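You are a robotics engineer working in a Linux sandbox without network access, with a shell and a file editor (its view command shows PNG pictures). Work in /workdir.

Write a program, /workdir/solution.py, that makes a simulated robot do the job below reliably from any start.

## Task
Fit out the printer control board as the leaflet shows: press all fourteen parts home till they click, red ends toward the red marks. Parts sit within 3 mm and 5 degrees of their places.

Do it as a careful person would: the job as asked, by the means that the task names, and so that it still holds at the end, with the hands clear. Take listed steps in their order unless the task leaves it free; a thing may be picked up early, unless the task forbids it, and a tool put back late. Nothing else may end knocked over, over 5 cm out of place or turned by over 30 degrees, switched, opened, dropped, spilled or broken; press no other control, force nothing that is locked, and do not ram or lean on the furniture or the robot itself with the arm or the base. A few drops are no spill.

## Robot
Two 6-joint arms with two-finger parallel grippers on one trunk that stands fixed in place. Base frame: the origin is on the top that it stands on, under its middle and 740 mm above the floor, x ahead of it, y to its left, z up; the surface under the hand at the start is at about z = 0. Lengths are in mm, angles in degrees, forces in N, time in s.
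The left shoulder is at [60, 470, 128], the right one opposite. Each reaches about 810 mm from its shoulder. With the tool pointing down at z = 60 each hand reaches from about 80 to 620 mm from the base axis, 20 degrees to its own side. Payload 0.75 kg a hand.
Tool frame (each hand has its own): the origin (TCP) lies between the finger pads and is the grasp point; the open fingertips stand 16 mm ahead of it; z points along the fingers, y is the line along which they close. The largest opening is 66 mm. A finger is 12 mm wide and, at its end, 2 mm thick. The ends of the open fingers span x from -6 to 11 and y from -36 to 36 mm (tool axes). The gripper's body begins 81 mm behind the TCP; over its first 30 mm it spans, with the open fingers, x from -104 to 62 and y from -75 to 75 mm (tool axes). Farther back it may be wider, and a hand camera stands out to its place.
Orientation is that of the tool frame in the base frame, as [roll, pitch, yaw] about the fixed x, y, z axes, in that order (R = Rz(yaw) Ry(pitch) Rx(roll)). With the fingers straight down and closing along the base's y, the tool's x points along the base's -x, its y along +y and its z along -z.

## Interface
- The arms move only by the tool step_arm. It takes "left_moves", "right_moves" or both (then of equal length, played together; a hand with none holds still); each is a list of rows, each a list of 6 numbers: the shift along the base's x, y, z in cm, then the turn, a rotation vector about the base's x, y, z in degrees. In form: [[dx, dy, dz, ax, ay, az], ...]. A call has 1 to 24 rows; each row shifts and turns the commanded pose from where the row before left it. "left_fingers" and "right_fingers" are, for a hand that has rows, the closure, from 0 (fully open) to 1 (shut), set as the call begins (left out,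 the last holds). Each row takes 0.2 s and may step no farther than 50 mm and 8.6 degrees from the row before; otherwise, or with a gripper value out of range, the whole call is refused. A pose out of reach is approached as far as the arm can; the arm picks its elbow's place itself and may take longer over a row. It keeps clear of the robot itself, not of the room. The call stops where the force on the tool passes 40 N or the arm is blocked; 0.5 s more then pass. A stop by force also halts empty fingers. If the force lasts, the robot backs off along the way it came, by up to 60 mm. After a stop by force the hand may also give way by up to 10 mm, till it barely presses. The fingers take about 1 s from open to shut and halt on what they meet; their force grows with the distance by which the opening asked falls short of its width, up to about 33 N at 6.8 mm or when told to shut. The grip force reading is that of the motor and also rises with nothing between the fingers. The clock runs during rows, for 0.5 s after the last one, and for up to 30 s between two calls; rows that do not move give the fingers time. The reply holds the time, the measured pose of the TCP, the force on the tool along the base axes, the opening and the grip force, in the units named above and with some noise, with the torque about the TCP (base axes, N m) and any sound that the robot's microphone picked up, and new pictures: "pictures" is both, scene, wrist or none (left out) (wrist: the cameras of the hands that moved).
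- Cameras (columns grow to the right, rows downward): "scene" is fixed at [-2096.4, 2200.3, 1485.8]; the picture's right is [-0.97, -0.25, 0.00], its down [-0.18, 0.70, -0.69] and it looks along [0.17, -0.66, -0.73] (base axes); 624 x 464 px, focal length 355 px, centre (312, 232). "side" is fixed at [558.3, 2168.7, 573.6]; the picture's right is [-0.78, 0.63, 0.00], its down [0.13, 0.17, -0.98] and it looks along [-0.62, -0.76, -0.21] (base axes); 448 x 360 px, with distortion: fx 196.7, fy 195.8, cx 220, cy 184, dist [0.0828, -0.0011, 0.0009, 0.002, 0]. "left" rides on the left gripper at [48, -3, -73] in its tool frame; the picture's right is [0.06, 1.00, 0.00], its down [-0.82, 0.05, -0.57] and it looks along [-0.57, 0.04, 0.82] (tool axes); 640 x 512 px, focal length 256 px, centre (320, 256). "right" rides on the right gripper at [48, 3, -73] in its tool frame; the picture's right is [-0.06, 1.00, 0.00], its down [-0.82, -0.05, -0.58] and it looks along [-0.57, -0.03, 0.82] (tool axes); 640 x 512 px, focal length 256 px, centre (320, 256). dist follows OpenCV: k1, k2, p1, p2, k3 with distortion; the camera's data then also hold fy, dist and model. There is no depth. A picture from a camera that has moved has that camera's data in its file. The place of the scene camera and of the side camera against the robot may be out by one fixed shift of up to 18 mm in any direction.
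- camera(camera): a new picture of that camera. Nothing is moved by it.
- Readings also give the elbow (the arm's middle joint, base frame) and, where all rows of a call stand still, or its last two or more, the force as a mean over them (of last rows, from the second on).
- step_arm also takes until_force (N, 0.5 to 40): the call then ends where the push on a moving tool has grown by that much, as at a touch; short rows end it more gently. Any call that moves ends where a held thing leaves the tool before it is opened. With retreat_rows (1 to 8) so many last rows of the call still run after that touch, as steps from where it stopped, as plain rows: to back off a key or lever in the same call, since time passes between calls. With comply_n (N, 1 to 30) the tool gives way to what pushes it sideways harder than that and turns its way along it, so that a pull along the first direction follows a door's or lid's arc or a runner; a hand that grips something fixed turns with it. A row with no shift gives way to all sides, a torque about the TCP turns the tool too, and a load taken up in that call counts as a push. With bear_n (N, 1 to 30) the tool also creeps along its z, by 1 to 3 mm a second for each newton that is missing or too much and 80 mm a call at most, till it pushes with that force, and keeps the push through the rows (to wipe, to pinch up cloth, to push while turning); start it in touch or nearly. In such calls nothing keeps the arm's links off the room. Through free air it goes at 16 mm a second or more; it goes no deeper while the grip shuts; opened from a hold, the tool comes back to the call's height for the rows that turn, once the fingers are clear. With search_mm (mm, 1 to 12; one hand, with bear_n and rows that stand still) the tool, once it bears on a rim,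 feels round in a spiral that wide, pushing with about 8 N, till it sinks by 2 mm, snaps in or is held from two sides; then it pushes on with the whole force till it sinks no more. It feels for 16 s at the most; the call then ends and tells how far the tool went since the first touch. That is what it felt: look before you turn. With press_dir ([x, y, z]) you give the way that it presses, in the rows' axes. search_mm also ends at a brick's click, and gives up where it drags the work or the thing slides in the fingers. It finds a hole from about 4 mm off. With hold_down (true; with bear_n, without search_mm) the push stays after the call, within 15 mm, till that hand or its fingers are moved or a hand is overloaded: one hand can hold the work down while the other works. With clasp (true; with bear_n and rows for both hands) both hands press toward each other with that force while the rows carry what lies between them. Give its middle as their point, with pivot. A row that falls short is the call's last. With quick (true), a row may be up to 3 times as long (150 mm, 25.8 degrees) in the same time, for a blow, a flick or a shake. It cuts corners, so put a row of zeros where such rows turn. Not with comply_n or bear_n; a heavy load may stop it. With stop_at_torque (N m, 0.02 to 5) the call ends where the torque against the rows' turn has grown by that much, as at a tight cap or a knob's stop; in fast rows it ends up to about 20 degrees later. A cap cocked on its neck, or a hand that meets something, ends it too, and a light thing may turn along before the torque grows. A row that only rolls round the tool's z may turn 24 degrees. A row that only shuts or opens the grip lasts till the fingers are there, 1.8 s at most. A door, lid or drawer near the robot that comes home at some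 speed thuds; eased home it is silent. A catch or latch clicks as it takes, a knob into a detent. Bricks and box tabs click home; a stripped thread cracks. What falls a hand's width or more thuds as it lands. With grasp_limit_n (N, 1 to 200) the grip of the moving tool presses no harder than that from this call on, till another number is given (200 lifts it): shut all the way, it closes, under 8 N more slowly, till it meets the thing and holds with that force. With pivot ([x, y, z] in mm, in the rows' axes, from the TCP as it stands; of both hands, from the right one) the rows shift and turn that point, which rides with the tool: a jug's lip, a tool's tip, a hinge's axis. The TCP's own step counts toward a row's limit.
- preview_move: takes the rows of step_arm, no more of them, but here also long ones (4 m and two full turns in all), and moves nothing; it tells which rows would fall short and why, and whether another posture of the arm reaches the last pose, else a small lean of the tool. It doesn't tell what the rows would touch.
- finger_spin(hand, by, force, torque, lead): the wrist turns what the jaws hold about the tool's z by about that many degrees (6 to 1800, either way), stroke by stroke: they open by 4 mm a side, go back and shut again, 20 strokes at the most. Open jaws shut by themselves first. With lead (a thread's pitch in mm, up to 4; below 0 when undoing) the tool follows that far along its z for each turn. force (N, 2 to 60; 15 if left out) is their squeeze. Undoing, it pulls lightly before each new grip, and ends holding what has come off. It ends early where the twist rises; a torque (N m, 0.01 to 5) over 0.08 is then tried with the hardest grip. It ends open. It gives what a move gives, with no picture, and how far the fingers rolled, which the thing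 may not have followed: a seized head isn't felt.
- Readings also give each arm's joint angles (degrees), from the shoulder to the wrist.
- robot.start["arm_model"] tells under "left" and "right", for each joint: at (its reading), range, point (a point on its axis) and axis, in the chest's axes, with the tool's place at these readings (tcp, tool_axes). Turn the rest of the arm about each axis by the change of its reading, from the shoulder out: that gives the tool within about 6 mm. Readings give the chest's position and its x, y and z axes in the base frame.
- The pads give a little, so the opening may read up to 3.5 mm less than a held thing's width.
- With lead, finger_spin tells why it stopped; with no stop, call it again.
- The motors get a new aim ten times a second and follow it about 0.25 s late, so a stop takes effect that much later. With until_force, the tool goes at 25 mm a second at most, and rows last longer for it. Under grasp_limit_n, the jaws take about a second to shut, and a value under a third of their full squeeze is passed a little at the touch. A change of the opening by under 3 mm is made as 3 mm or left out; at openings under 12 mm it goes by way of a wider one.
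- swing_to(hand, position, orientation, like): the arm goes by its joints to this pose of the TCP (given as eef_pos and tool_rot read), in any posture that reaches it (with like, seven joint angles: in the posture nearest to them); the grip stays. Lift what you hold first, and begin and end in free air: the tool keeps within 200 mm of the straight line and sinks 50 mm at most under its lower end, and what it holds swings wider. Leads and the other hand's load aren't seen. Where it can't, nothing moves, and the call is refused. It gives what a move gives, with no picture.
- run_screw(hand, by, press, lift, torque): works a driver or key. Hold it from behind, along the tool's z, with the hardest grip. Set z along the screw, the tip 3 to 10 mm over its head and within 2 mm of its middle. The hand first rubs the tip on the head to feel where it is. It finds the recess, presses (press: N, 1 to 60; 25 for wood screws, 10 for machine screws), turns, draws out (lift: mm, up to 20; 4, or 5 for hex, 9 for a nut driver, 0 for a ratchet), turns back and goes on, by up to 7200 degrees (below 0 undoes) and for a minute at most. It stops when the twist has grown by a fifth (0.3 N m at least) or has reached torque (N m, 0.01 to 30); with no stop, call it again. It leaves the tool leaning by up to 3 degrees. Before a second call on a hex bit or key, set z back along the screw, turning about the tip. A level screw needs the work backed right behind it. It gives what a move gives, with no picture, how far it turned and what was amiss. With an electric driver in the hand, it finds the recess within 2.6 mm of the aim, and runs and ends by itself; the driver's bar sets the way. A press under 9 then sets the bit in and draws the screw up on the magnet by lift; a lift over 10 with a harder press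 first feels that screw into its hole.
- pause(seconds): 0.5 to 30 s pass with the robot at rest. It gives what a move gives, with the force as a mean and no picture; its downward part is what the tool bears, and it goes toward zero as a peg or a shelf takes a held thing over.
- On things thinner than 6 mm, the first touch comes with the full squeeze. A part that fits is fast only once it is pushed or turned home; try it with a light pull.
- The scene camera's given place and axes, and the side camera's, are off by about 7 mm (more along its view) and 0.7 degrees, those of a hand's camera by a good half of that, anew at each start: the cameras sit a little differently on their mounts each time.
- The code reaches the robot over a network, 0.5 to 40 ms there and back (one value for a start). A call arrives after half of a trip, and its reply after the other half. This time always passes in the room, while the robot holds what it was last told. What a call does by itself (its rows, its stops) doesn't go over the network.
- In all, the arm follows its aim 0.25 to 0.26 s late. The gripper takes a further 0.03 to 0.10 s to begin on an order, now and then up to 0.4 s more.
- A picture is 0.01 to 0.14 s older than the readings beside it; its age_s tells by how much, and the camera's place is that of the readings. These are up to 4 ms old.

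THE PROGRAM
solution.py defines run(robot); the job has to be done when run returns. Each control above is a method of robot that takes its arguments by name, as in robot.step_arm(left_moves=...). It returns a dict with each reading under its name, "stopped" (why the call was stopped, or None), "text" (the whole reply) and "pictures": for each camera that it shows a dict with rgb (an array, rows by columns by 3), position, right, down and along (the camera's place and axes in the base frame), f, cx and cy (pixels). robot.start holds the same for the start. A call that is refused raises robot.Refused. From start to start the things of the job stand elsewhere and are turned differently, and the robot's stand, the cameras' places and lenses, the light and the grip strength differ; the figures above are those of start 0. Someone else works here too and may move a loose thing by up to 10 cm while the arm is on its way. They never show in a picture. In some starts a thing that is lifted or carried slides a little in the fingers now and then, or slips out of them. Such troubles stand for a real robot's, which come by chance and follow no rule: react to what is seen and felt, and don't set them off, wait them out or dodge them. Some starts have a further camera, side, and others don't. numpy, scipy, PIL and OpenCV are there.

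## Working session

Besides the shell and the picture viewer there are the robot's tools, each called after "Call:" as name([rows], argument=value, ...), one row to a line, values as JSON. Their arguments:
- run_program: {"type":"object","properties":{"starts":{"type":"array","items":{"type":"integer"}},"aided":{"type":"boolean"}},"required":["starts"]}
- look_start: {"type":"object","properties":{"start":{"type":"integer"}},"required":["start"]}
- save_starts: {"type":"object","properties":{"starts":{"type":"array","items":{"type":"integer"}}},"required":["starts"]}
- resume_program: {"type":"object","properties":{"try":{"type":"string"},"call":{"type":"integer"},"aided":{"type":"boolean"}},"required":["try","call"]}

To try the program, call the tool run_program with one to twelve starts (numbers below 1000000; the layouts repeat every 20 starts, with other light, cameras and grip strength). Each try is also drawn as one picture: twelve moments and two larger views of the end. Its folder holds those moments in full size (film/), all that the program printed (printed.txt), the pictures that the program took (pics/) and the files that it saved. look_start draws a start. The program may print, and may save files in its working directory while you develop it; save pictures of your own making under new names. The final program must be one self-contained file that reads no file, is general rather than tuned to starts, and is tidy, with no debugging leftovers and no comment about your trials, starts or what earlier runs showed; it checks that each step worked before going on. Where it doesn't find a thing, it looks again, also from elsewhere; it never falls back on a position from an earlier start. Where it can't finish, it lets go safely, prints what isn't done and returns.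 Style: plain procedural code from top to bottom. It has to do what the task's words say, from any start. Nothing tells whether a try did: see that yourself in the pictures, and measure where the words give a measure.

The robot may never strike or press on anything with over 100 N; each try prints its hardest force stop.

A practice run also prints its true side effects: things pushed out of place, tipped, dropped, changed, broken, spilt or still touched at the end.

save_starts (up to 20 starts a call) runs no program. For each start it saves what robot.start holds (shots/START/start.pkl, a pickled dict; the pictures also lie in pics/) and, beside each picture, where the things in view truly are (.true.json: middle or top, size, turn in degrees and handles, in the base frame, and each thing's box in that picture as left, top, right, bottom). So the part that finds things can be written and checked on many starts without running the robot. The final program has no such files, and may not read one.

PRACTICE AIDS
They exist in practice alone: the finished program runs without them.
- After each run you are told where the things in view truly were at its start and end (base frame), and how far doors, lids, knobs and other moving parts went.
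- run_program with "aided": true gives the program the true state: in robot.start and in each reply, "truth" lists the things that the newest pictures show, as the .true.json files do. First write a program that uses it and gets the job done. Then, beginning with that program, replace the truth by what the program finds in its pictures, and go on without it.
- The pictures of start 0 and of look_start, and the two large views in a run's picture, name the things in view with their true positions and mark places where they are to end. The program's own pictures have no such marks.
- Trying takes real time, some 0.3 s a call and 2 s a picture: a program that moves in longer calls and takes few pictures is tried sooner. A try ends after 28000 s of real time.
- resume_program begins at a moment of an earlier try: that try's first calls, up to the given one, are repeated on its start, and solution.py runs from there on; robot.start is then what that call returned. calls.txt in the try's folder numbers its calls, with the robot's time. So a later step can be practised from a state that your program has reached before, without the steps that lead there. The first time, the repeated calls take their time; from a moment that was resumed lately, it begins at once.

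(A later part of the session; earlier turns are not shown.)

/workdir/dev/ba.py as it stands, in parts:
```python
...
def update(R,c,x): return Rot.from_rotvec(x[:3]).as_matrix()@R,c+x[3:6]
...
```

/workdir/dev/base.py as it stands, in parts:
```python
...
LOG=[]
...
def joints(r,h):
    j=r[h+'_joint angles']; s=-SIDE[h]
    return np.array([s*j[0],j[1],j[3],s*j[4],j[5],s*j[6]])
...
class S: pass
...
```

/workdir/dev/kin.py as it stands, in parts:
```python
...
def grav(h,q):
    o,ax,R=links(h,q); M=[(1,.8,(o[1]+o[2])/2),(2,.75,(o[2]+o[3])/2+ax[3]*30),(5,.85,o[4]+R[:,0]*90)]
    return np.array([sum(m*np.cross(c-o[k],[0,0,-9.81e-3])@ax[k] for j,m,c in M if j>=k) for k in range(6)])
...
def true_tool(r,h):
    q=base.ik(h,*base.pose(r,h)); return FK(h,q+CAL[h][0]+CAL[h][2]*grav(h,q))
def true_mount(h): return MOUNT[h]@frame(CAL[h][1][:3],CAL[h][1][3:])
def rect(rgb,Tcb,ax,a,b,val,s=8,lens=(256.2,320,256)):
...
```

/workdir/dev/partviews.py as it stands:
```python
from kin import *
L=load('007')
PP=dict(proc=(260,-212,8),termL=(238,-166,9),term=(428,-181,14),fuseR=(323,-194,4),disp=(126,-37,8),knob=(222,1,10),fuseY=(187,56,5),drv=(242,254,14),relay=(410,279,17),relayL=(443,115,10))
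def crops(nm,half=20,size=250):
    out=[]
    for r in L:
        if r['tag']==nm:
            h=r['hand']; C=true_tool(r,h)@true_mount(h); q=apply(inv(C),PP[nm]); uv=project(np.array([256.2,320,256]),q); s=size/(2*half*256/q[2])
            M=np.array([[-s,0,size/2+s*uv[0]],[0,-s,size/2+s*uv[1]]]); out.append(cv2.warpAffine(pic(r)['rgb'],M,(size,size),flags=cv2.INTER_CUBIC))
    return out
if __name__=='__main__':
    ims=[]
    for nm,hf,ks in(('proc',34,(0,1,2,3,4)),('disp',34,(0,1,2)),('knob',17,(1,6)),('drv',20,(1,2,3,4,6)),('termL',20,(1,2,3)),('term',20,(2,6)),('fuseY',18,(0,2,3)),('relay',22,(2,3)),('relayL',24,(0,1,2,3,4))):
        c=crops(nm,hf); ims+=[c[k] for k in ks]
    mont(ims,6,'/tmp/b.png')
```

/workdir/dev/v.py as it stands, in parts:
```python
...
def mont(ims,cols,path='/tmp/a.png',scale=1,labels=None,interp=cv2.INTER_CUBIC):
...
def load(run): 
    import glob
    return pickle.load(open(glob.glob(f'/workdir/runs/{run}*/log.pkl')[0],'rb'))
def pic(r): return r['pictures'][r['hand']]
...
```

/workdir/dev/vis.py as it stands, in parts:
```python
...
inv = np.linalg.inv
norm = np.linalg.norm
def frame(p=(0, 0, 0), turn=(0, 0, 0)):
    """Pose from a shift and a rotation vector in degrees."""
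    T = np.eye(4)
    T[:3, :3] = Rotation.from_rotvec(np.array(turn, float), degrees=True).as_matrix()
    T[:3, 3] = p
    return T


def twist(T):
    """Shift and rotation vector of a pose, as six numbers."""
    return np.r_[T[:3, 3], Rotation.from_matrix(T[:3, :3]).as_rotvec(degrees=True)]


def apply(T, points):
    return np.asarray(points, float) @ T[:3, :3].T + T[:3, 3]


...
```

```bash
cd /workdir && cat > dev/arm.py <<'EOF'
SIDE = dict(left=1, right=-1)
TOOL = np.array([[0, 0, 1.0], [0, 1, 0], [-1, 0, 0]])
UPPER, OFFSET, FORE, HAND = 300.0, 60.0, 300.0, 199.7
SLACK = np.array([0.12, 1.2, 0.55, 0.2, 0.3, 0.12])
DROOP = np.array([0, 0.05, -0.8, 0, 0.3, 0])


def spin(axis, degrees):
    c, s = np.cos(np.radians(degrees)), np.sin(np.radians(degrees))
    R = np.eye(3)
    a, b = (axis + 1) % 3, (axis + 2) % 3
    R[a, a], R[a, b], R[b, a], R[b, b] = c, -s, s, c
    return R


def linkage(hand, q):
    """Joint places, joint axes and the tool's pose at these joint angles."""
    place, R = np.array([60, 470 * SIDE[hand], 128.0]), np.eye(3)
    places, axes = [], []
    for axis, angle, link in zip((2, 1, 1, 0, 1, 0), q - [0, 0, 90, 0, 0, 0],
                                 ((0, 0, 0), (OFFSET, 0, UPPER), (FORE, 0, 0), (0, 0, 0), (0, 0, 0), (HAND, 0, 0))):
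        places.append(place)
        axes.append(R[:, axis])
        R = R @ spin(axis, angle)
        place = place + R @ link
    T = np.eye(4)
    T[:3, :3], T[:3, 3] = R @ TOOL, place
    return np.array(places), np.array(axes), T


def forward(hand, q):
    return linkage(hand, q)[2]


def jacobian(hand, q):
    """The tool's shift and turn for a degree of each joint."""
    places, axes, T = linkage(hand, q)
    return np.vstack([np.radians(np.cross(axes, T[:3, 3] - places)).T, axes.T])


def backward(hand, T):
    """Joint angles for a tool pose; out of reach, the elbow comes out straight."""
    F = T[:3, :3] @ TOOL.T
    wrist = T[:3, 3] - HAND * F[:, 0] - [60, 470 * SIDE[hand], 128]
    upper, crank = np.hypot(OFFSET, UPPER), np.arctan2(OFFSET, UPPER)
    bend = np.arccos(np.clip((wrist @ wrist - upper ** 2 - FORE ** 2) / (2 * upper * FORE), -1, 1))
    lean = np.arctan2(np.hypot(*wrist[:2]), wrist[2]) - np.arctan2(FORE * np.sin(bend), upper + FORE * np.cos(bend))
    q = np.degrees([np.arctan2(wrist[1], wrist[0]), lean - crank, bend + crank])
    W = (spin(2, q[0]) @ spin(1, q[1] + q[2] - 90)).T @ F
    return np.r_[q, np.degrees([np.arctan2(W[1, 0], -W[2, 0]), np.arccos(np.clip(W[0, 0], -1, 1)), np.arctan2(W[0, 1], W[0, 2])])]


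def weights(hand, q):
    """Torque of the arm's own weight on each joint, in N m."""
    places, axes, T = linkage(hand, q)
    masses = ((1, 0.8, (places[1] + places[2]) / 2), (2, 0.75, (places[2] + places[3]) / 2 + 30 * axes[3]), (5, 0.85, places[4] + 90 * axes[5]))
    return sum(mass * 9.81e-3 * (np.arange(6) <= last) * ((at - places)[:, 0] * axes[:, 1] - (at - places)[:, 1] * axes[:, 0])
               for last, mass, at in masses)


def true_pose(arm, q=None):
    q = arm['q'] if q is None else q
    return forward(arm['hand'], q + arm['zero'] + arm['sag'] * weights(arm['hand'], q))


def readings_for(arm, T):
    q = backward(arm['hand'], T) - arm['zero']
    return q - arm['sag'] * weights(arm['hand'], q)


def take_readings(arm, reply):
    hand = arm['hand']
    T = frame(reply[hand + '_eef_pos'])
    T[:3, :3] = Rotation.from_euler('xyz', reply[hand + '_tool_rot'], degrees=True).as_matrix()
    arm.update(q=backward(hand, T), read=T, gap=reply[hand + '_finger_gap'], force=np.array(reply[hand + '_ft_force']), reply=reply)


def rows_through(arm, aims, step):
    """Rows that take the commanded pose through these joint angles."""
    rows, last = [], forward(arm['hand'], arm['aim'])
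    for aim in aims:
        T = forward(arm['hand'], aim)
        row = np.r_[(T[:3, 3] - last[:3, 3]) / 10, twist(T @ inv(last))[3:]]
        count = int(max(norm(row[:3]) * 10 / step, norm(row[3:]) / 8)) + 1
        rows += [(row / count).tolist()] * count
        last = T
    return rows


def play(arm, rows, picture=False, **options):
    hand = arm['hand']
    for first in range(0, len(rows), 24):
        reply = arm['robot'].step_arm(**{hand + '_moves': rows[first:first + 24]}, **options,
                                      pictures='wrist' if picture and first + 24 >= len(rows) else 'none')
        take_readings(arm, reply)
        if reply['stopped']:
            break
    return reply


def drive(arm, path, picture=False, rest=1, **options):
    """Follows joint readings, aiming past each joint's friction in the way it turns."""
    side = np.clip((arm['aim'] - arm['q'] - DROOP) / SLACK, -1, 1)
    aims, last, run = [], arm['q'], np.zeros(6)
    for q in path:
        side = np.clip(side + (q - last) / 0.04, -1, 1)
        run = np.clip(run + q - last, -0.5, 0.5)
        aims.append(q + DROOP + SLACK * side)
        last = q
    reply = play(arm, rows_through(arm, aims, 48) + [[0.0] * 6] * rest, picture, **options)
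    if reply['stopped']:
        arm['aim'] = arm['q'].copy()
        return False
    side = np.where(abs(run) > 0.4, side, np.clip((aims[-1] - arm['q'] - DROOP) / SLACK, -1, 1))
    arm['aim'] = arm['q'] + DROOP + SLACK * side
    return True


def line(arm, start, end, step):
    """Joint readings along a straight way between two true poses."""
    turn = twist(end @ inv(start))[3:]
    count = int(max(norm(end[:3, 3] - start[:3, 3]) / step, norm(turn) / 6)) + 1
    path = []
    for share in np.arange(1, count + 1) / count:
        T = frame(turn=share * turn) @ start
        T[:3, 3] = start[:3, 3] + share * (end[:3, 3] - start[:3, 3])
        path.append(readings_for(arm, T))
    return path


def arc(arm, start, end):
    """Joint readings evenly spaced between two sets of them."""
    count = int(np.max(abs(end - start) / [3, 3, 4, 6, 6, 7])) + 1
    return [start + (end - start) * k / count for k in range(1, count + 1)]


def settle(arm, T, within, tries=6, point=(0, 0, 16)):
    """Corrects the pose in small steps, mostly by the wrist, till a point of the tool is that close, across and in height."""
    for _ in range(tries):
        now = true_pose(arm)
        miss = np.r_[apply(T, point) - apply(now, point), twist(T @ inv(now))[3:]]
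        if norm(miss[:2]) < within[0] and abs(miss[2]) < within[1] and norm(miss[3:]) < 1.2:
            return True
        J = jacobian(arm['hand'], arm['q'])
        J[:3] += np.radians(np.cross(J[3:].T, now[:3, :3] @ point)).T
        scale = np.array([1 / within[0], 1 / within[0], 1 / within[1], 0.6, 0.6, 0.6])
        best = None
        for free in ((3, 4, 5), (0, 4, 5), (0, 1, 4, 5), (0, 1, 3, 4, 5), (0, 1, 2, 3, 4, 5)):
            A = (J * scale[:, None])[:, free]
            step = np.linalg.lstsq(A, miss * scale, rcond=None)[0]
            cost = norm(A @ step - miss * scale) + 0.5 * (1 in free) + 0.3 * (2 in free) + 0.1 * (0 in free)
            if best is None or cost < best[0]:
                best = cost, np.bincount(free, step, 6)
        if not drive(arm, [arm['q'] + best[1]]):
            return False
    return False
EOF
cat > dev/exp10.py <<'EOF'
import pickle
CAL={'left':([-1.86,1.,-.6,3.6,-.49,-.87],[-.85,-.95,15.23,.48,.23,-.63],[0,-.05,.07,.16,.27,0]),'right':([.33,.65,.37,-2.11,2.56,-5.63],[-3.12,1.67,-1.47,.22,-.94,1.14],[0,-.03,-.24,.43,.39,0])}
B=frame((341.54,45.74,16.16),(0,0,-.58)); LOG=[]
np.set_printoptions(suppress=True,precision=1,linewidth=170)
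def note(arm,tag,T=None,text=False):
    r=arm['reply']; now=true_pose(arm); LOG.append(dict(r,tag=tag,hand=arm['hand'],true=now,q=arm['q']))
    tr=[(t['centre'],t['yaw'],t['tilt']) for t in r.get('truth',[]) if norm(np.array(t['centre'])-apply(now,(0,0,16)))<30] if r['pictures'] else ''
    print(tag,'t',r['time'],'tip',apply(now,(0,0,16)),'' if T is None else np.r_[apply(now,(0,0,16))-apply(T,(0,0,16)),twist(now@inv(T))[3:]],'F',arm['force'],'gap',arm['gap'],r['stopped'] or '',tr)
    extra=[l for l in r['text'].split('\n') if not l.startswith(('left','right','chest','time','truth'))]
    if extra: print('    >>',' | '.join(extra)[:400])
def grasp_pose(tip,yaw,tilt=0): return frame(tip,(0,0,yaw))@frame(turn=(0,180+tilt,0))@frame((0,0,-16))
def up(T,z): return frame((0,0,z))@T
def fingers(arm,gap,picture=False,**kw):
    play(arm,[[0.]*6]*4,picture,**{arm['hand']+'_fingers':float(np.clip(1-gap/66,0,1))},**kw)
def travel(arm,T,**kw):
    now=true_pose(arm); a=up(now,max(0,110-now[2,3])); b=up(T,max(0,110-T[2,3]))
    drive(arm,line(arm,now,a,20)+arc(arm,readings_for(arm,a),readings_for(arm,b))+line(arm,b,T,20),**kw)
def pick(arm,G,width,tag):
    travel(arm,up(G,35),**{arm['hand']+'_fingers':1-min(66,width+14)/66}); note(arm,tag+' above',up(G,35))
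    drive(arm,line(arm,true_pose(arm),up(G,6),8),True); note(arm,'near',up(G,6))
    settle(arm,up(G,6),(.8,2)); drive(arm,line(arm,true_pose(arm),G,3)); note(arm,'down',G)
    settle(arm,G,(.7,.7)); note(arm,'settled',G); at=true_pose(arm)
    fingers(arm,0,True); note(arm,'shut',G)
    drive(arm,line(arm,true_pose(arm),up(G,50),10),True); note(arm,'held',up(G,50)); return at
def bring(arm,T,tag):
    travel(arm,up(T,25)); drive(arm,line(arm,true_pose(arm),up(T,3),8)); settle(arm,up(T,3),(.5,1)); play(arm,[[0.]*6],True); note(arm,tag+' hover',up(T,3))
def leave(arm,width):
    fingers(arm,width+8); note(arm,'open'); T=up(true_pose(arm),45); drive(arm,line(arm,true_pose(arm),T,10),True); note(arm,'left',T)
    print('   truth',[(t['name'][:7],apply(inv(B),t['centre']).round(1).tolist(),t['yaw'],t['tilt']) for t in arm['reply']['truth'] if (abs(apply(inv(B),t['centre']))[:2]<[62,104]).all()])
def run(robot):
    A={}
    for h in SIDE:
        A[h]=dict(hand=h,robot=robot,zero=np.array(CAL[h][0]),sag=np.array(CAL[h][2])); take_readings(A[h],robot.start); A[h]['aim']=A[h]['q']+DROOP
    L,R=A['left'],A['right']; travel(R,grasp_pose((250,-300,150),0))
    def job(arm,tag,P,tipz,width,flip,S,top,mode):
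        g=grasp_pose((0,0,tipz),flip); at=pick(arm,P@g,width,tag)
        g2=inv(P)@at; g2[1 if flip%180==0 else 0,3]=0; g2[:3,:3]=g[:3,:3]
        T=B@S@frame((0,0,top))@g2; bring(arm,T,tag)
        if mode==0:
            for z in(0,-2,-4,-6,-8,-10): drive(arm,line(arm,true_pose(arm),up(T,z),3)); note(arm,f'z{z}',T)
            for n in(8,16,24): play(arm,[[0.]*6]*4,bear_n=n); note(arm,f'bear{n}',T)
        else:
            play(arm,[[0.]*6]*4,bear_n=22,search_mm=4); note(arm,'search',T)
        play(arm,[[0.]*6],True); note(arm,'after',T); arm['aim']=arm['q'].copy(); leave(arm,width)
    job(L,'drv',frame((242,254,2),(0,0,36)),12,10,0,frame((34,75,0),(0,0,180)),8.4,0) if 0 else None
    job(L,'drv',frame((431,158,2),(0,0,108)),12,10,180,frame((34,75,0),(0,0,180)),8.4,0)
    job(L,'relay',frame((410,279,2),(0,0,-4)),18,16,0,frame((-10,42,0),(0,0,-90)),10,1)
    travel(L,grasp_pose((250,300,150),0))
    job(R,'term',frame((428,-181,2),(0,0,-18)),14,14,0,frame((40,-84,0),(0,0,90)),10,0)
    job(R,'proc',frame((260,-212,1),(0,0,-70)),8,26,180,frame((-2,-26,0),(0,0,-90)),8.4,1)
    job(R,'knob',frame((222,1,2)),6,18,0,frame((-42,-52,0)),20,0)
    pickle.dump(LOG,open('log.pkl','wb'))
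EOF
cat dev/vis.py dev/arm.py dev/exp10.py > solution.py; ./py - <<'EOF'
exec(open('/workdir/solution.py').read())
import base
for k in range(20):
    d=pickle.load(open(f'/workdir/shots/{k}/start.pkl','rb'))
    for h in SIDE:
        a=dict(hand=h); take_readings(a,d); e=abs(a['q']-base.joints(d,h)).max(); e2=abs(forward(h,a['q'])-a['read']).max()
        if e>.25 or e2>1e-6: print(k,h,e,e2)
import kin; print(weights('left',np.array([10,20,70,30,50,10.])),kin.grav('left',np.array([10,20,70,30,50,10.])))
for h,P,flip,S in(('left',frame((431,158,2),(0,0,108)),180,frame((34,75,0),(0,0,180))),('left',frame((410,279,2),(0,0,-4)),0,frame((-10,42,0),(0,0,-90))),('right',frame((428,-181,2),(0,0,-18)),0,frame((40,-84,0),(0,0,90))),('right',frame((260,-212,1),(0,0,-70)),180,frame((-2,-26,0),(0,0,-90))),('right',frame((222,1,2)),0,frame((-42,-52,0)))):
    g=grasp_pose((0,0,12),flip); print(h,backward(h,P@g),backward(h,B@S@g),backward(h,up(B@S@g,66)))
print(pickle.load(open('/workdir/dev/finger.pkl','rb'))[14:].reshape(-1,6))
EOF
```

```text
14 left 0.3446368123350254 5.684341886080802e-14
[ 0.    7.43  4.31 -0.29  0.42  0.  ] [ 0.    7.43  4.31 -0.29  0.42  0.  ]
left [-40.06  32.06  81.66  -0.    66.28  31.94] [-47.86  28.55  84.82   0.    66.63 -47.28] [-47.86  24.47  78.3    0.    77.23 -47.28]
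left [-28.62  17.76 105.77   0.    56.47 -24.62] [-54.56  28.12  85.56  -0.    66.33  36.02] [-54.56  24.    79.07  -0.    76.94  36.02]
right [38.14 29.07 86.9  -0.   64.03 56.14] [ 53.37  41.93  61.01   0.    77.05 -36.05] [ 53.37  39.67  52.39   0.    87.94 -36.05]
right [ 52.22   6.68 122.68   0.    50.63 -57.78] [ 60.31  49.05  47.74   0.    83.21 -29.11] [ 60.31  48.8   35.58   0.    95.62 -29.11]
right [71.02 34.54 77.25 -0.   68.2  71.02] [62.75 38.43 67.4  -0.   74.17 63.33] [62.75 35.57 59.63 -0.   84.79 63.33]
[[-0.35  0.19 -1.71  0.05  0.09  0.64]
 [ 0.5  -0.89 -1.63  0.12 -0.11 -1.49]
 [ 1.69  0.66 -2.77 -0.26  0.02 -0.52]
 [ 0.16 -0.05  0.69 -0.02  0.01  1.52]]
```

Call:
run_program(starts=[0], aided=true)

```text
start 0: the program ran to its end; ended at 223 s after 150 calls; force stops 3, the hardest at 40 N; side effects: none; picture: runs/010_start0/film.png
truly, at the start (base frame, mm): stepper driver middle [431.0, 158.0, 14.0], turned -162.0 degrees; stepper driver middle [467.0, -51.0, 14.0], turned -103.0 degrees; red fuse middle [323.0, -194.0, 4.0], turned -13.0 degrees; plug-in relay middle [410.0, 279.0, 17.0], turned -4.0 degrees; plug-in relay middle [443.0, 115.0, 10.0], turned -60.0 degrees; terminal block middle [428.0, -181.0, 14.0], turned -18.0 degrees; processor module middle [260.0, -212.0, 8.0], turned -70.0 degrees; scrap tray middle [350.0, 383.0, 13.0], turned -90.0 degrees; leaflet middle [602.0, 40.0, 133.0], turned -90.0 degrees; worn gear middle [405.0, 538.0, 9.0], turned -90.0 degrees; leaflet middle [619.0, 568.0, 133.0], turned -90.0 degrees
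truly, at the end (base frame, mm): stepper driver middle [238.0, 130.0, 14.0], turned -127.0 degrees; stepper driver middle [379.0, 122.0, 36.0], turned -90.0 degrees; stepper driver middle [467.0, -51.0, 14.0], turned -103.0 degrees; red fuse middle [323.0, -194.0, 4.0], turned -13.0 degrees; plug-in relay middle [335.0, 90.0, 37.0], turned -90.0 degrees; yellow fuse middle [187.0, 56.0, 5.0], turned 93.0 degrees; plug-in relay middle [443.0, 115.0, 10.0], turned -60.0 degrees; terminal block middle [238.0, -166.0, 11.0], turned -90.0 degrees; terminal block middle [385.0, -34.0, 36.0], turned 90.0 degrees; processor module middle [343.0, 19.0, 32.0], turned -89.0 degrees; menu knob middle [261.0, -11.0, 11.0], turned 101.0 degrees; scrap tray middle [350.0, 383.0, 13.0], turned -90.0 degrees; leaflet middle [602.0, 40.0, 133.0], turned -90.0 degrees; cooling fan middle [380.0, 688.0, 7.0], turned -90.0 degrees
 3, the hardest at 40 N
shut t 195.0 tip [222.    1.8   6.8] [-0.   0.8 -1.2  0.5 -0.2  0. ] F [-0.9 -1.9  3.9] gap 17.2  [([222.0, 5.0, 10.0], 47.0, 0)]
    >> stops so far: 3, the hardest at 40 N
held t 197.0 tip [223.8   4.8  60. ] [ 1.8  3.8  2.   0.3 -0.4  0.3] F [-0.3  0.1 -5.8] gap 17.2  [([224.0, 7.0, 63.0], 47.0, 0)]
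    >> stops so far: 3, the hardest at 40 N
knob hover t 206.6 tip [298.9  -5.7  45.1] [-0.1  0.1  0.9  0.2 -0.4 -0.1] F [-1.1  6.4 13.3] gap 17.2  [([299.0, -3.0, 48.0], 46.0, 1)]
    >> stops so far: 3, the hardest at 40 N
z0 t 207.7 tip [300.2  -5.6  45. ] [ 1.2  0.2  3.8  0.4 -0.4 -0.2] F [-6.  -3.5 10.6] gap 17.2  
    >> stops so far: 3, the hardest at 40 N
z-2 t 208.9 tip [301.5  -4.7  45.1] [ 2.5  1.1  3.9  0.5 -0.5 -0. ] F [ -9.6 -12.5  12.8] gap 17.2  
    >> stops so far: 3, the hardest at 40 N
z-4 t 210.2 tip [301.6  -4.4  44.7] [ 2.6  1.4  3.5  0.8 -0.3  0.2] F [ 0.5  6.5 27.1] gap 17.2  
    >> stops so far: 3, the hardest at 40 N
z-6 t 211.7 tip [301.9  -4.7  41.8] [ 2.8  1.2  0.6  1.  -0.6 -0.2] F [-4.  -3.  27.8] gap 17.2  
    >> stops so far: 3, the hardest at 40 N
z-8 t 213.2 tip [301.8  -4.7  41.4] [ 2.8  1.1  0.2  0.9 -0.8 -0.2] F [-2.2 -4.1 27.8] gap 17.2  
    >> stops so far: 3, the hardest at 40 N
z-10 t 214.7 tip [298.7  -7.7  18.7] [ -0.3  -1.8 -22.5  -1.2   0.6   0. ] F [-0.6 -1.5 22.7] gap 12.5  
    >> stops so far: 3, the hardest at 40 N
bear8 t 216.0 tip [298.6  -7.6  18.8] [ -0.4  -1.8 -22.4  -1.3   0.7   0. ] F [-2.9 -2.1 10.6] gap 12.5  
    >> stops so far: 3, the hardest at 40 N
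bear16 t 217.3 tip [298.7  -7.6  18.7] [ -0.3  -1.8 -22.5  -1.3   0.7   0. ] F [ 1.2  5.  22.6] gap 12.5  
    >> stops so far: 3, the hardest at 40 N
bear24 t 218.7 tip [298.7  -7.6  18.6] [ -0.3  -1.8 -22.6  -1.2   0.7   0. ] F [ 4.6  9.  29.9] gap 12.5  
    >> stops so far: 3, the hardest at 40 N
after t 219.4 tip [298.7  -7.6  18.6] [ -0.3  -1.8 -22.6  -1.3   0.6   0. ] F [ 4.8  8.7 28.5] gap 12.5  [([294.0, -4.0, 44.0], 70.0, 43)]
    >> stops so far: 3, the hardest at 40 N
open t 220.9 tip [298.7 -12.9  18.9]  F [ -5.4 -14.6  29.3] gap 23.4  
    >> stops so far: 3, the hardest at 40 N
left t 222.6 tip [291.9 -19.6  31. ] [ -6.8  -6.6 -32.8  -3.    1.7   0.2] F [-1.4 -2.5 -4.6] gap 25.7  []
    >> stops so far: 3, the hardest at 40 N
   truth [('stepper', [36.7, 76.6, 19.8], -90.0, 21), ('plug-in', [-7.0, 44.2, 20.8], -90.0, 0), ('termina', [44.3, -79.3, 19.8], 90.0, 20), ('process', [1.7, -26.7, 15.8], -89.0, 11)]
```

```bash
cd /workdir && grep -v "stops so far: ., the hardest at .. N$" runs/010_start0/printed.txt | cut -c1-230 | head -75
```

```text
drv above t 9.3 tip [427.8 161.5  40.7] [-3.2  3.5 -8.3  0.3  1.2  0.2] F [ 3.2 -1.9  4.5] gap 23.4  
near t 10.6 tip [429.9 158.3  20.3] [-1.1  0.3  0.3  0.1 -0.  -0.2] F [ 2.3 -2.4  4.5] gap 23.4  [([431.0, 158.0, 14.0], -162.0, 0)]
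down t 14.5 tip [431.6 158.4  10.9] [ 0.6  0.4 -3.1  0.4  0.1 -0.1] F [-2.5  1.1  3.4] gap 23.4  
settled t 15.4 tip [430.6 158.2  14.5] [-0.4  0.2  0.5  0.2  0.2  0.1] F [ 4.1 -2.9 -5.1] gap 23.4  
shut t 16.9 tip [430.6 157.9  15.9] [-0.4 -0.1  1.9 -0.   0.3  0.1] F [ 2.6 -2.7  0.6] gap 8.9  [([433.0, 158.0, 14.0], -160.0, 1)]
held t 18.6 tip [434.1 156.   69.1] [ 3.1 -2.   5.1 -0.2 -0.3  0. ] F [-2.1  0.7 -7.1] gap 8.9  [([437.0, 156.0, 68.0], -160.0, 2)]
drv hover t 26.4 tip [376.4 120.7  41.1] [ 0.4  0.3  1.   0.  -0.   0.1] F [ 2.7 -1.4 10.3] gap 8.9  [([382.0, 123.0, 40.0], -89.0, 1)]
z0 t 27.5 tip [376.7 120.3  41. ] [ 0.6 -0.1  3.9 -0.1 -0.1  0.1] F [ 4.  -4.  17.4] gap 8.9  
z-2 t 28.6 tip [376.7 119.8  40.2] [ 0.6 -0.6  3.1 -0.6 -0.6 -0.2] F [ 3.4 -1.3 22.3] gap 8.9  
z-4 t 29.9 tip [376.7 119.7  40.2] [ 0.6 -0.7  3.1 -0.6 -0.6 -0.2] F [-16.8  18.3  19.4] gap 8.9  
z-6 t 31.4 tip [377.1 119.9  38.8] [ 1.  -0.5  1.7 -0.7 -0.6 -0. ] F [-10.8  12.9  28.2] gap 8.9  
z-8 t 32.9 tip [377.  119.7  37.6] [ 0.9 -0.7  0.5 -0.6 -0.6 -0.1] F [-4.6  6.1 -2.5] gap 8.9 stopped in row 5 (left hand): the force on the tool passed its limit at 40 N (the readings are from after the stop); the commanded pose 
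    >> stops so far: 1, the hardest at 40 N | stopped in row 5 (left hand): the force on the tool passed its limit at 40 N (the readings are from after the stop); the commanded pose is now the measured one
z-10 t 34.4 tip [376.9 119.7  37.5] [ 0.9 -0.7  0.4 -0.6 -0.5  0.1] F [-7.3  8.  18.8] gap 8.9  
bear8 t 35.8 tip [376.9 119.7  37.5] [ 0.9 -0.7  0.4 -0.6 -0.5  0.1] F [-10.1  10.2   7.4] gap 8.9  
bear16 t 37.1 tip [376.9 119.6  37.3] [ 0.8 -0.8  0.3 -0.6 -0.4  0.1] F [-4.9  5.1 24.8] gap 8.9  
bear24 t 38.4 tip [377.  119.6  37.3] [ 1.  -0.8  0.3 -0.7 -0.5  0.1] F [-5.3  6.5 27.8] gap 8.9  
after t 39.1 tip [377.  119.6  37.3] [ 1.  -0.8  0.3 -0.7 -0.5  0.1] F [-4.7  7.2 28.2] gap 8.9  [([382.0, 122.0, 39.0], -89.0, 4)]
open t 39.9 tip [376.2 119.   33.3]  F [-0.3  0.   1. ] gap 12.9 stopped in row 1 (left hand): the force on the tool passed its limit at 40 N (the readings are from after the stop); the commanded pose is now the measured one 
    >> stops so far: 2, the hardest at 40 N | stopped in row 1 (left hand): the force on the tool passed its limit at 40 N (the readings are from after the stop); the commanded pose is now the measured one
left t 41.3 tip [379.1 117.2  49.9] [  2.8  -1.8 -28.4  -0.    0.1   0.1] F [-5.5  5.6 -1.6] gap 11.9 stopped in row 3 (left hand): the held thing left the tool; the commanded pose is now the measured one [([379.0, 122.0, 36.0], -
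    >> stops so far: 2, the hardest at 40 N | stopped in row 3 (left hand): the held thing left the tool; the commanded pose is now the measured one
   truth [('stepper', [36.7, 76.6, 19.8], -90.0, 21)]
relay above t 44.5 tip [412.9 278.   55.6] [ 2.9 -1.   0.6 -0.2  0.2 -0.3] F [ 2.8 -1.4  5. ] gap 29.7  
near t 46.0 tip [408.7 278.9  26.3] [-1.3 -0.1  0.3 -0.1 -0.   0.1] F [ 3.7 -1.2  5.5] gap 29.7  [([410.0, 279.0, 17.0], -4.0, 0)]
down t 48.9 tip [408.9 278.7  20.9] [-1.1 -0.3  0.9 -0.1 -0.2  0.2] F [-0.4 -0.5  3.7] gap 29.7  
settled t 54.4 tip [409.7 278.   19.7] [-0.3 -1.  -0.3 -0.3 -0.3  0. ] F [ 1.2 -0.7 -4.4] gap 29.7  
shut t 56.1 tip [411.7 277.9  21.8] [ 1.7 -1.1  1.8 -0.5 -0.8 -0.1] F [ 3.  -1.7 -0.1] gap 14.9  [([411.0, 280.0, 18.0], -3.0, 2)]
held t 57.8 tip [411.8 278.6  71.2] [ 1.8 -0.4  1.2 -0.2 -0.4 -0.2] F [-2.3  0.6 -7.2] gap 14.9  [([410.0, 281.0, 67.0], -3.0, 2)]
relay hover t 70.5 tip [331.4  87.2  48.9] [-0.6 -0.9  2.  -0.4 -0.  -0. ] F [-7.   2.  14.8] gap 14.9  [([334.0, 90.0, 45.0], -90.0, 1)]
search t 75.9 tip [332.5  87.6  40.9] [ 0.5 -0.6 -3.   1.3 -0.5 -0.5] F [-4.1  5.8 -1.7] gap 14.9 stopped in row 4 (left hand): it sank and bears again, or is held from two sides; the commanded pose is now the measured one 
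    >> the left tool went since the first touch: [1.0, -0.4, -8.2] | heard: snap | stops so far: 2, the hardest at 40 N | stopped in row 4 (left hand): it sank and bears again, or is held from two sides; the commanded pose is now 
after t 76.6 tip [332.5  87.6  40.9] [ 0.5 -0.6 -3.   1.3 -0.5 -0.5] F [-3.2  5.5 -2.9] gap 14.9  [([335.0, 90.0, 37.0], -90.0, 1)]
open t 77.9 tip [332.6  87.3  40.8]  F [ 2.9 -3.8  1.2] gap 23.8  
left t 79.6 tip [334.4  84.2  88.3] [ 1.8 -3.1  2.5 -0.3 -0.   0.3] F [-1.1  0.7 -7.2] gap 23.8  []
   truth [('stepper', [36.7, 76.6, 19.8], -90.0, 21), ('plug-in', [-7.0, 44.2, 20.8], -90.0, 0)]
term above t 88.7 tip [ 427.8 -181.4   38.2] [ -0.2  -0.4 -12.8  -1.4   1.4  -0.1] F [0.4 0.2 3.6] gap 28.1  
near t 90.0 tip [ 427.5 -183.5   20.1] [-0.5 -2.5 -1.9 -0.2  0.4  0.2] F [5.9 5.3 1.8] gap 28.1  [([428.0, -181.0, 14.0], -18.0, 0)]
down t 93.1 tip [ 430.6 -179.5   19. ] [ 2.6  1.5  3.   0.5 -1.  -0.1] F [-4.7 -4.9  2.4] gap 28.1  
settled t 95.2 tip [ 428.4 -180.5   16.7] [ 0.4  0.5  0.7 -0.   0.   0. ] F [ 4.   3.3 -4.8] gap 28.1  
shut t 96.7 tip [ 429.4 -180.6   19.7] [ 1.4  0.4  3.7  0.  -0.3  0.1] F [5.1 3.1 0. ] gap 12.9  [([430.0, -176.0, 15.0], -19.0, 3)]
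held t 98.4 tip [ 429.2 -180.    67.1] [ 1.2  1.   1.1  0.1 -0.2  0. ] F [ 0.2  0.6 -6.1] gap 12.9  [([429.0, -175.0, 62.0], -19.0, 3)]
term hover t 110.5 tip [381.  -38.4  44.9] [ 0.3  0.   1.1  0.2 -0.4 -0. ] F [ 4.   2.2 13.2] gap 12.9  [([385.0, -40.0, 41.0], 89.0, 2)]
z0 t 111.6 tip [381.  -38.5  44.8] [ 0.3 -0.   4.   0.3 -0.3 -0.1] F [ -7.2 -12.   11.1] gap 12.9  
z-2 t 112.7 tip [381.7 -37.2  44. ] [ 1.   1.3  3.1  0.4 -0.2 -0.1] F [-4.4 -7.8 18.2] gap 12.9  
z-4 t 114.0 tip [381.6 -35.   42.5] [ 0.9  3.5  1.7  0.8 -0.5  0.2] F [ 5.8  6.2 27.4] gap 12.9  
z-6 t 115.3 tip [381.4 -33.1  40.6] [ 0.7  5.3 -0.3  1.2 -0.8  0.4] F [ 6.2 11.6 27.1] gap 12.9  
z-8 t 116.8 tip [381.4 -32.7  39.9] [ 0.7  5.8 -1.   1.3 -0.8  0.3] F [ 5.1 10.4 28.3] gap 12.9  
z-10 t 118.1 tip [381.1 -32.6  40. ] [ 0.4  5.9 -0.9  1.3 -0.9  0.3] F [-7.2 -9.6 -2.9] gap 12.9 stopped in row 4 (right hand): the force on the tool passed its limit at 40 N (the readings are from after the stop); the commanded p
    >> stops so far: 3, the hardest at 40 N | stopped in row 4 (right hand): the force on the tool passed its limit at 40 N (the readings are from after the stop); the commanded pose is now the measured one
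bear8 t 119.4 tip [381.5 -29.8  37.3] [ 0.8  8.7 -3.5  2.  -1.1  0.3] F [ 2.1  3.7 11.6] gap 12.9  
bear16 t 120.7 tip [381.5 -29.8  37.1] [ 0.8  8.7 -3.7  2.1 -1.3  0.5] F [ 0.5  1.9 19.6] gap 12.9  
bear24 t 122.0 tip [381.7 -29.6  37. ] [ 1.1  8.9 -3.9  2.4 -1.5  0.5] F [-3.7 -5.1 25.9] gap 12.9  
after t 122.8 tip [381.8 -29.5  36.9] [ 1.1  9.  -4.   2.5 -1.6  0.6] F [-3.7 -5.  25.1] gap 12.9  [([385.0, -34.0, 36.0], 89.0, 19)]
open t 124.3 tip [382.  -29.3  19.7]  F [-4.4 -6.   6.6] gap 22.1  
left t 126.0 tip [383.4 -27.9  42.8] [  1.4   1.4 -21.9  -0.7   0.3   0. ] F [-2.4 -3.1 -4.9] gap 21.8  [([385.0, -34.0, 36.0], 90.0, 20)]
   truth [('stepper', [36.7, 76.6, 19.8], -90.0, 21), ('plug-in', [-7.0, 44.2, 20.8], -90.0, 0), ('termina', [44.3, -79.3, 19.8], 90.0, 20)]
proc above t 131.4 tip [ 262.5 -212.7   46. ] [ 2.5 -0.7  2.  -0.2  0.4  0. ] F [ 0.9 -0.1  3.8] gap 39.9  
near t 132.9 tip [ 256.9 -211.9   15. ] [-3.1  0.1 -0.  -0.1  0.1 -0.1] F [0.6 0.2 4.3] gap 39.9  [([260.0, -212.0, 8.0], -70.0, 3)]
down t 139.9 tip [ 257.9 -214.1    6.5] [-2.1 -2.1 -2.5 -0.1 -0.1 -0.4] F [0.8 0.3 3.8] gap 39.9  
settled t 145.4 tip [ 260.  -213.     9.1] [ 0.  -1.   0.1 -0.6  0.3 -0.2] F [-3.7 -4.6  0.3] gap 39.9  
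shut t 146.9 tip [ 259.6 -213.4    8.6] [-0.4 -1.4 -0.4 -1.   0.5 -0.2] F [-3.  -4.4  0. ] gap 24.8  [([266.0, -211.0, 8.0], -71.0, 3)]
held t 148.8 tip [ 259.7 -211.8   60.8] [-0.3  0.2  1.8 -0.1 -0.1  0.1] F [ 1.3 -0.2 -7.1] gap 24.8  [([266.0, -210.0, 59.0], -71.0, 3)]
proc hover t 162.2 tip [339.6  19.9  37.6] [0.3 0.9 1.9 0.2 0.  0.1] F [-5.8 -8.4 12.1] gap 15.8  [([343.0, 21.0, 34.0], -91.0, 4)]
search t 173.8 tip [339.6  18.2  35.7] [ 0.4 -0.8  3.  -2.7  1.  -0.3] F [ 9.  17.1  8.4] gap 15.8 stopped in row 4 (right hand): it sank and bears again, or is held from two sides; the commanded pose is now the measured one 
    >> the right tool went since the first touch: [0.2, -1.0, -2.0] | stops so far: 3, the hardest at 40 N | stopped in row 4 (right hand): it sank and bears again, or is held from two sides; the commanded pose is now the measured
after t 174.5 tip [339.6  18.2  35.7] [ 0.4 -0.8  3.  -2.7  1.  -0.3] F [ 9.  16.8  6.3] gap 15.8  [([343.0, 18.0, 32.0], -92.0, 10)]
open t 176.0 tip [338.9  18.5  36. ]  F [ -5.7 -10.1  -2.6] gap 33.7  
left t 177.7 tip [340.3  20.9  82.3] [ 1.4  2.4  1.3  0.2 -0.1  0. ] F [-10.3 -19.   -3.6] gap 33.7  []
   truth [('stepper', [36.7, 76.6, 19.8], -90.0, 21), ('plug-in', [-7.0, 44.2, 20.8], -90.0, 0), ('termina', [44.3, -79.3, 19.8], 90.0, 20), ('process', [1.7, -26.7, 15.8], -89.0, 11)]
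knob above t 182.3 tip [220.4  -0.7  44.5] [-1.6 -1.7  1.5 -2.  -0.6  0. ] F [0.1 1.4 4.1] gap 30.7  
near t 183.8 tip [223.3   0.5  13.2] [ 1.3 -0.5 -0.8  0.2 -0.4 -0.1] F [0.2 1.9 4.7] gap 30.7  [([222.0, 1.0, 10.0], 46.0, 0)]
down t 187.8 tip [220.8  -0.7   6.9] [-1.2 -1.7 -1.1 -0.4  0.2  0.1] F [0.6 0.7 3.8] gap 30.7  
settled t 193.3 tip [222.    1.9   7.1] [ 0.   0.9 -0.9  0.5 -0.1  0. ] F [1.  0.7 4.1] gap 30.7  
shut t 195.0 tip [222.    1.8   6.8] [-0.   0.8 -1.2  0.5 -0.2  0. ] F [-0.9 -1.9  3.9] gap 17.2  [([222.0, 5.0, 10.0], 47.0, 0)]
```

```bash
cd /workdir && cat > /tmp/s.py <<'EOF'
from dv import *
L=load('010'); V=[r for r in L if r['pictures'] and (r['tag'] in('held','after') or 'hover' in r['tag'])]
mont([cv2.rotate(pic(r)['rgb'][150:310,240:400],cv2.ROTATE_180) for r in V],6,scale=1.5,labels=[r['tag'] for r in V])
EOF
./py /tmp/s.py
```

```text
(no output)
```

View /tmp/a.png

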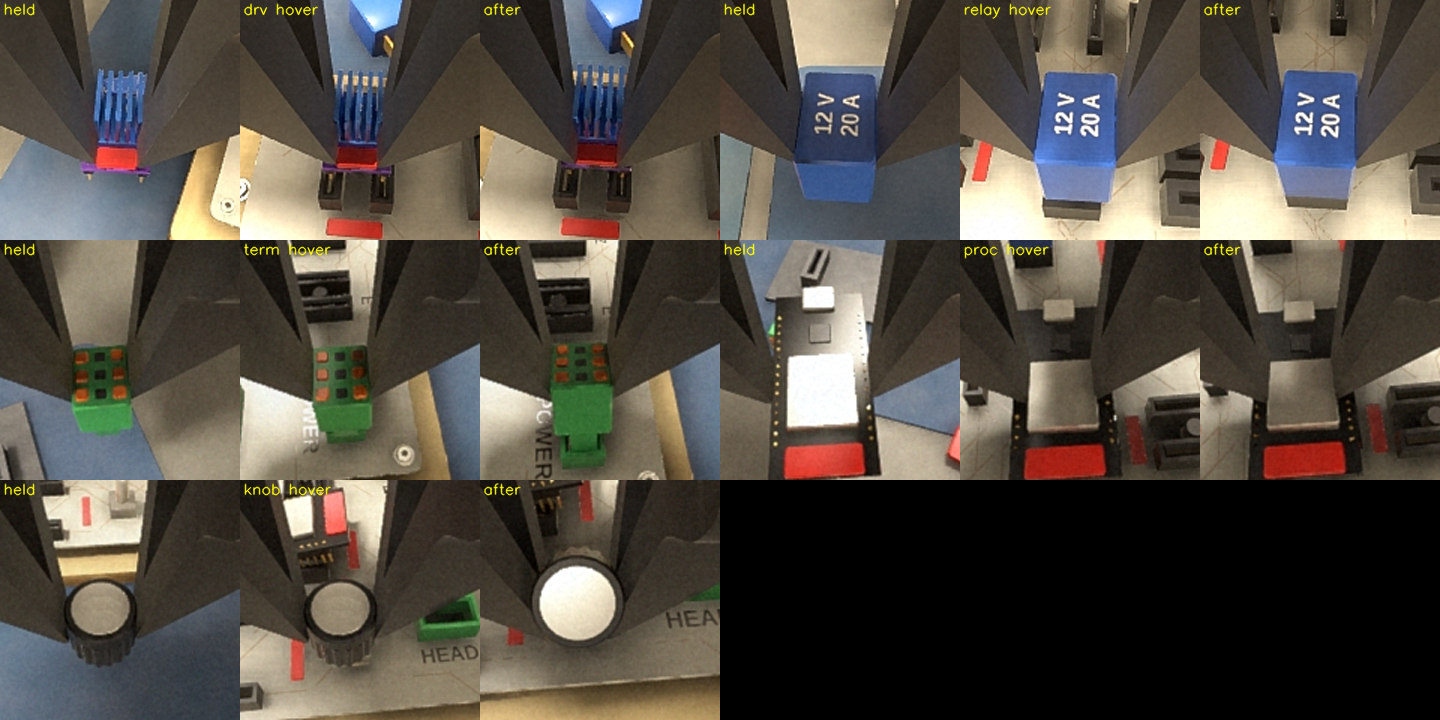

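```bash
cd /workdir
./py dev/partviews.py; ./py - <<'EOF'
from partviews import *
ims=[]
for nm,hf,ks in(('proc',32,(1,2,3)),('disp',32,(1,2)),('drv',17,(1,2,4,6)),('termL',17,(1,2)),('term',17,(6,)),('fuseY',15,(0,3)),('relayL',21,(0,2,3)),('knob',15,(6,))):
    c=crops(nm,hf,240); ims+=[c[k] for k in ks]
mont(ims,6)
EOF
```

```text
(no output)
```

View /tmp/a.png

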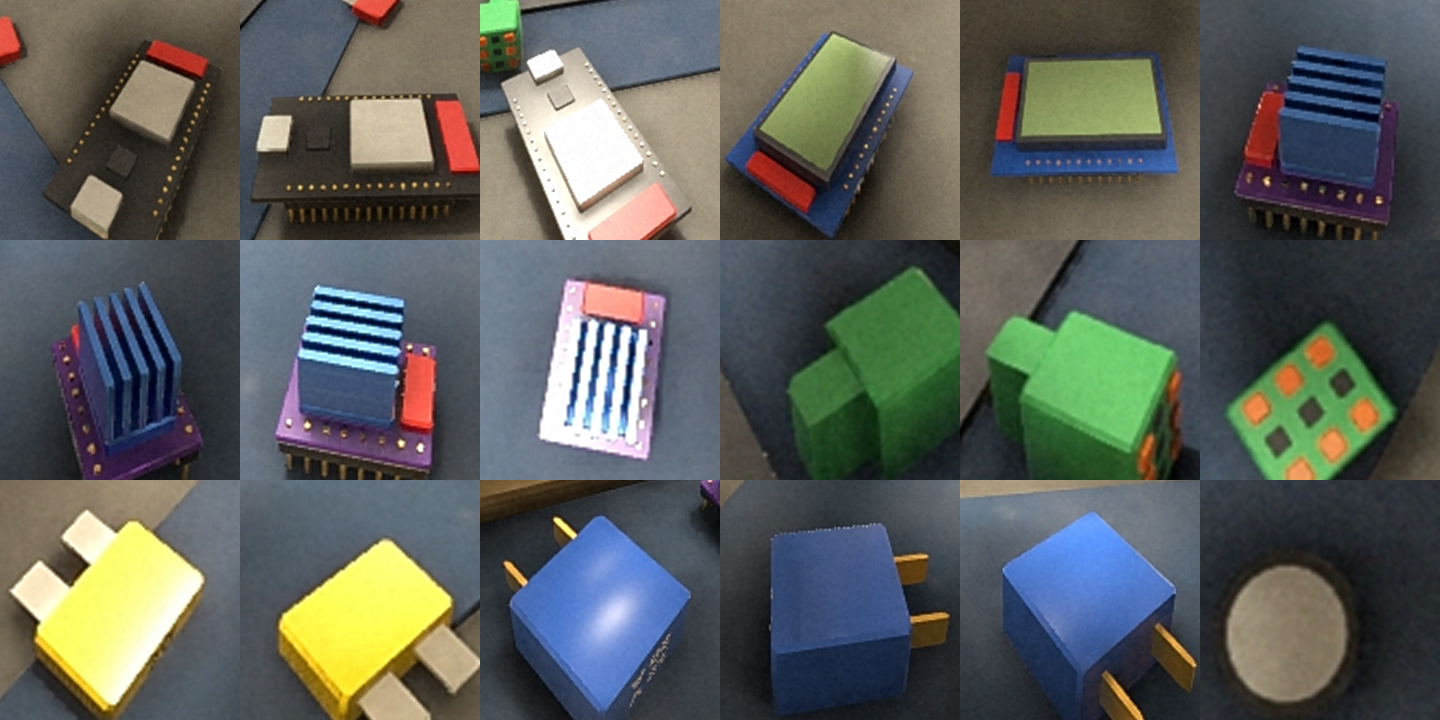

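```bash
cd /workdir && ./py - <<'EOF'
from dv import *
ims=[]
for k in range(20):
    d=pickle.load(open(f'shots/{k}/start.pkl','rb')); ims.append(cv2.rotate(d['pictures']['right' if k%2==0 else 'left']['rgb'][:280],cv2.ROTATE_180))
mont(ims,4,scale=.58,labels=range(20))
EOF
```

```text
(no output)
```

View /tmp/a.png

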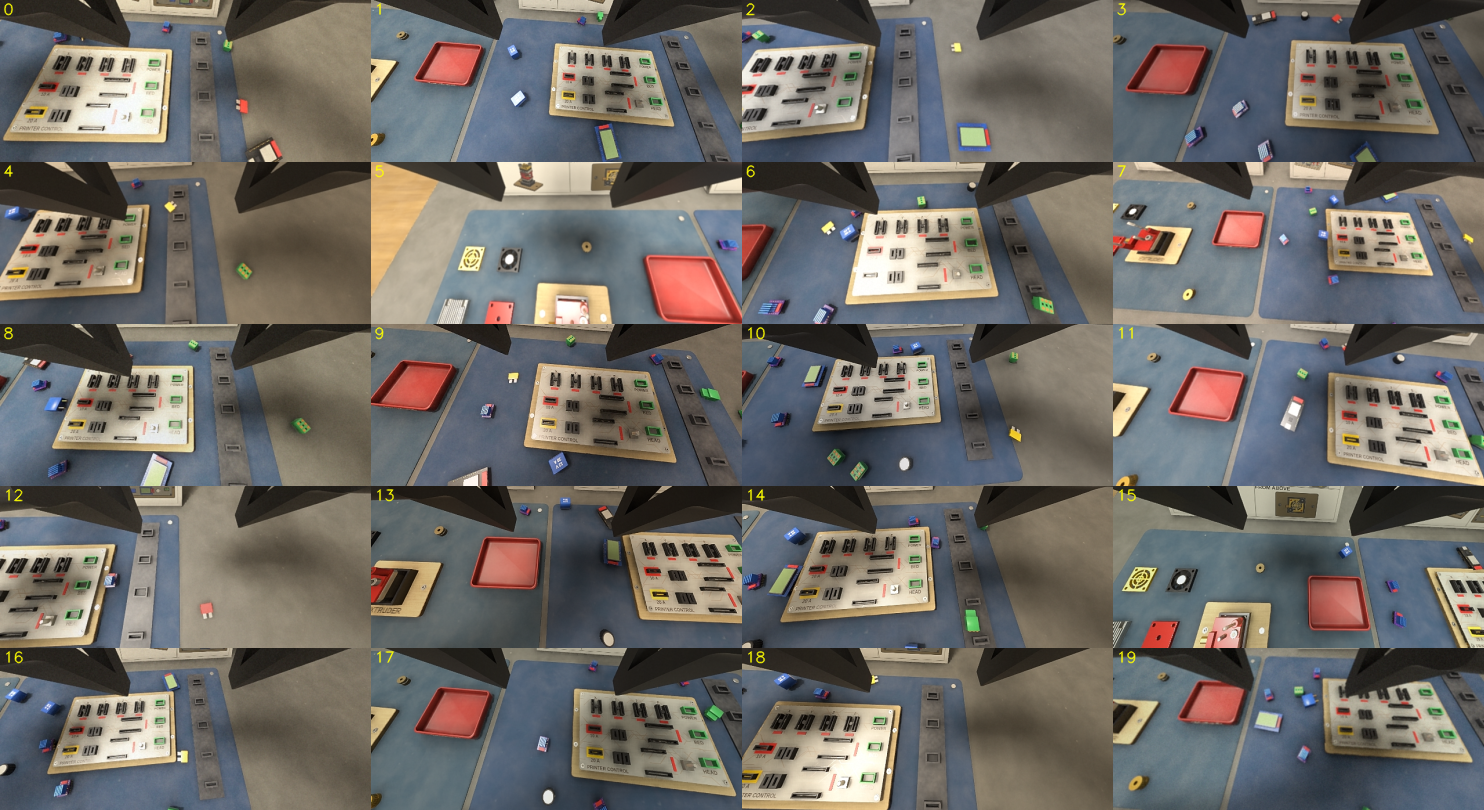

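```bash
cd /workdir && ./py - <<'EOF'
from kin import *
L=load('007'); G=[r for r in L if r['tag']=='grip']; ims=[]
for r in G:
    T=inv(true_tool(r,'left')@true_mount('left'))@true_tool(r,'right'); c=inv(T)[:3,3]; print(c,r['right_finger_gap'])
    ax=(0,2) if abs(c[1])>abs(c[0]) else (1,2)
    im=rect(pic(r)['rgb'],T,ax,(-130,110) if ax[0]==0 else (-120,120),(-230,30),0,s=2); ims.append(im)
mont(ims[:6],3)
EOF
```

```text
[  6.51 191.96 -19.98] 0.0
[  5.68 191.74 -18.64] 66.0
[-192.03    6.02  -16.72] 66.0
[-192.02    6.35  -16.43] 26.1
[-131.55  139.11  -19.33] 26.1
[140.01 131.59 -24.08] 26.1
[191.89  -4.82 -21.58] 26.1
```

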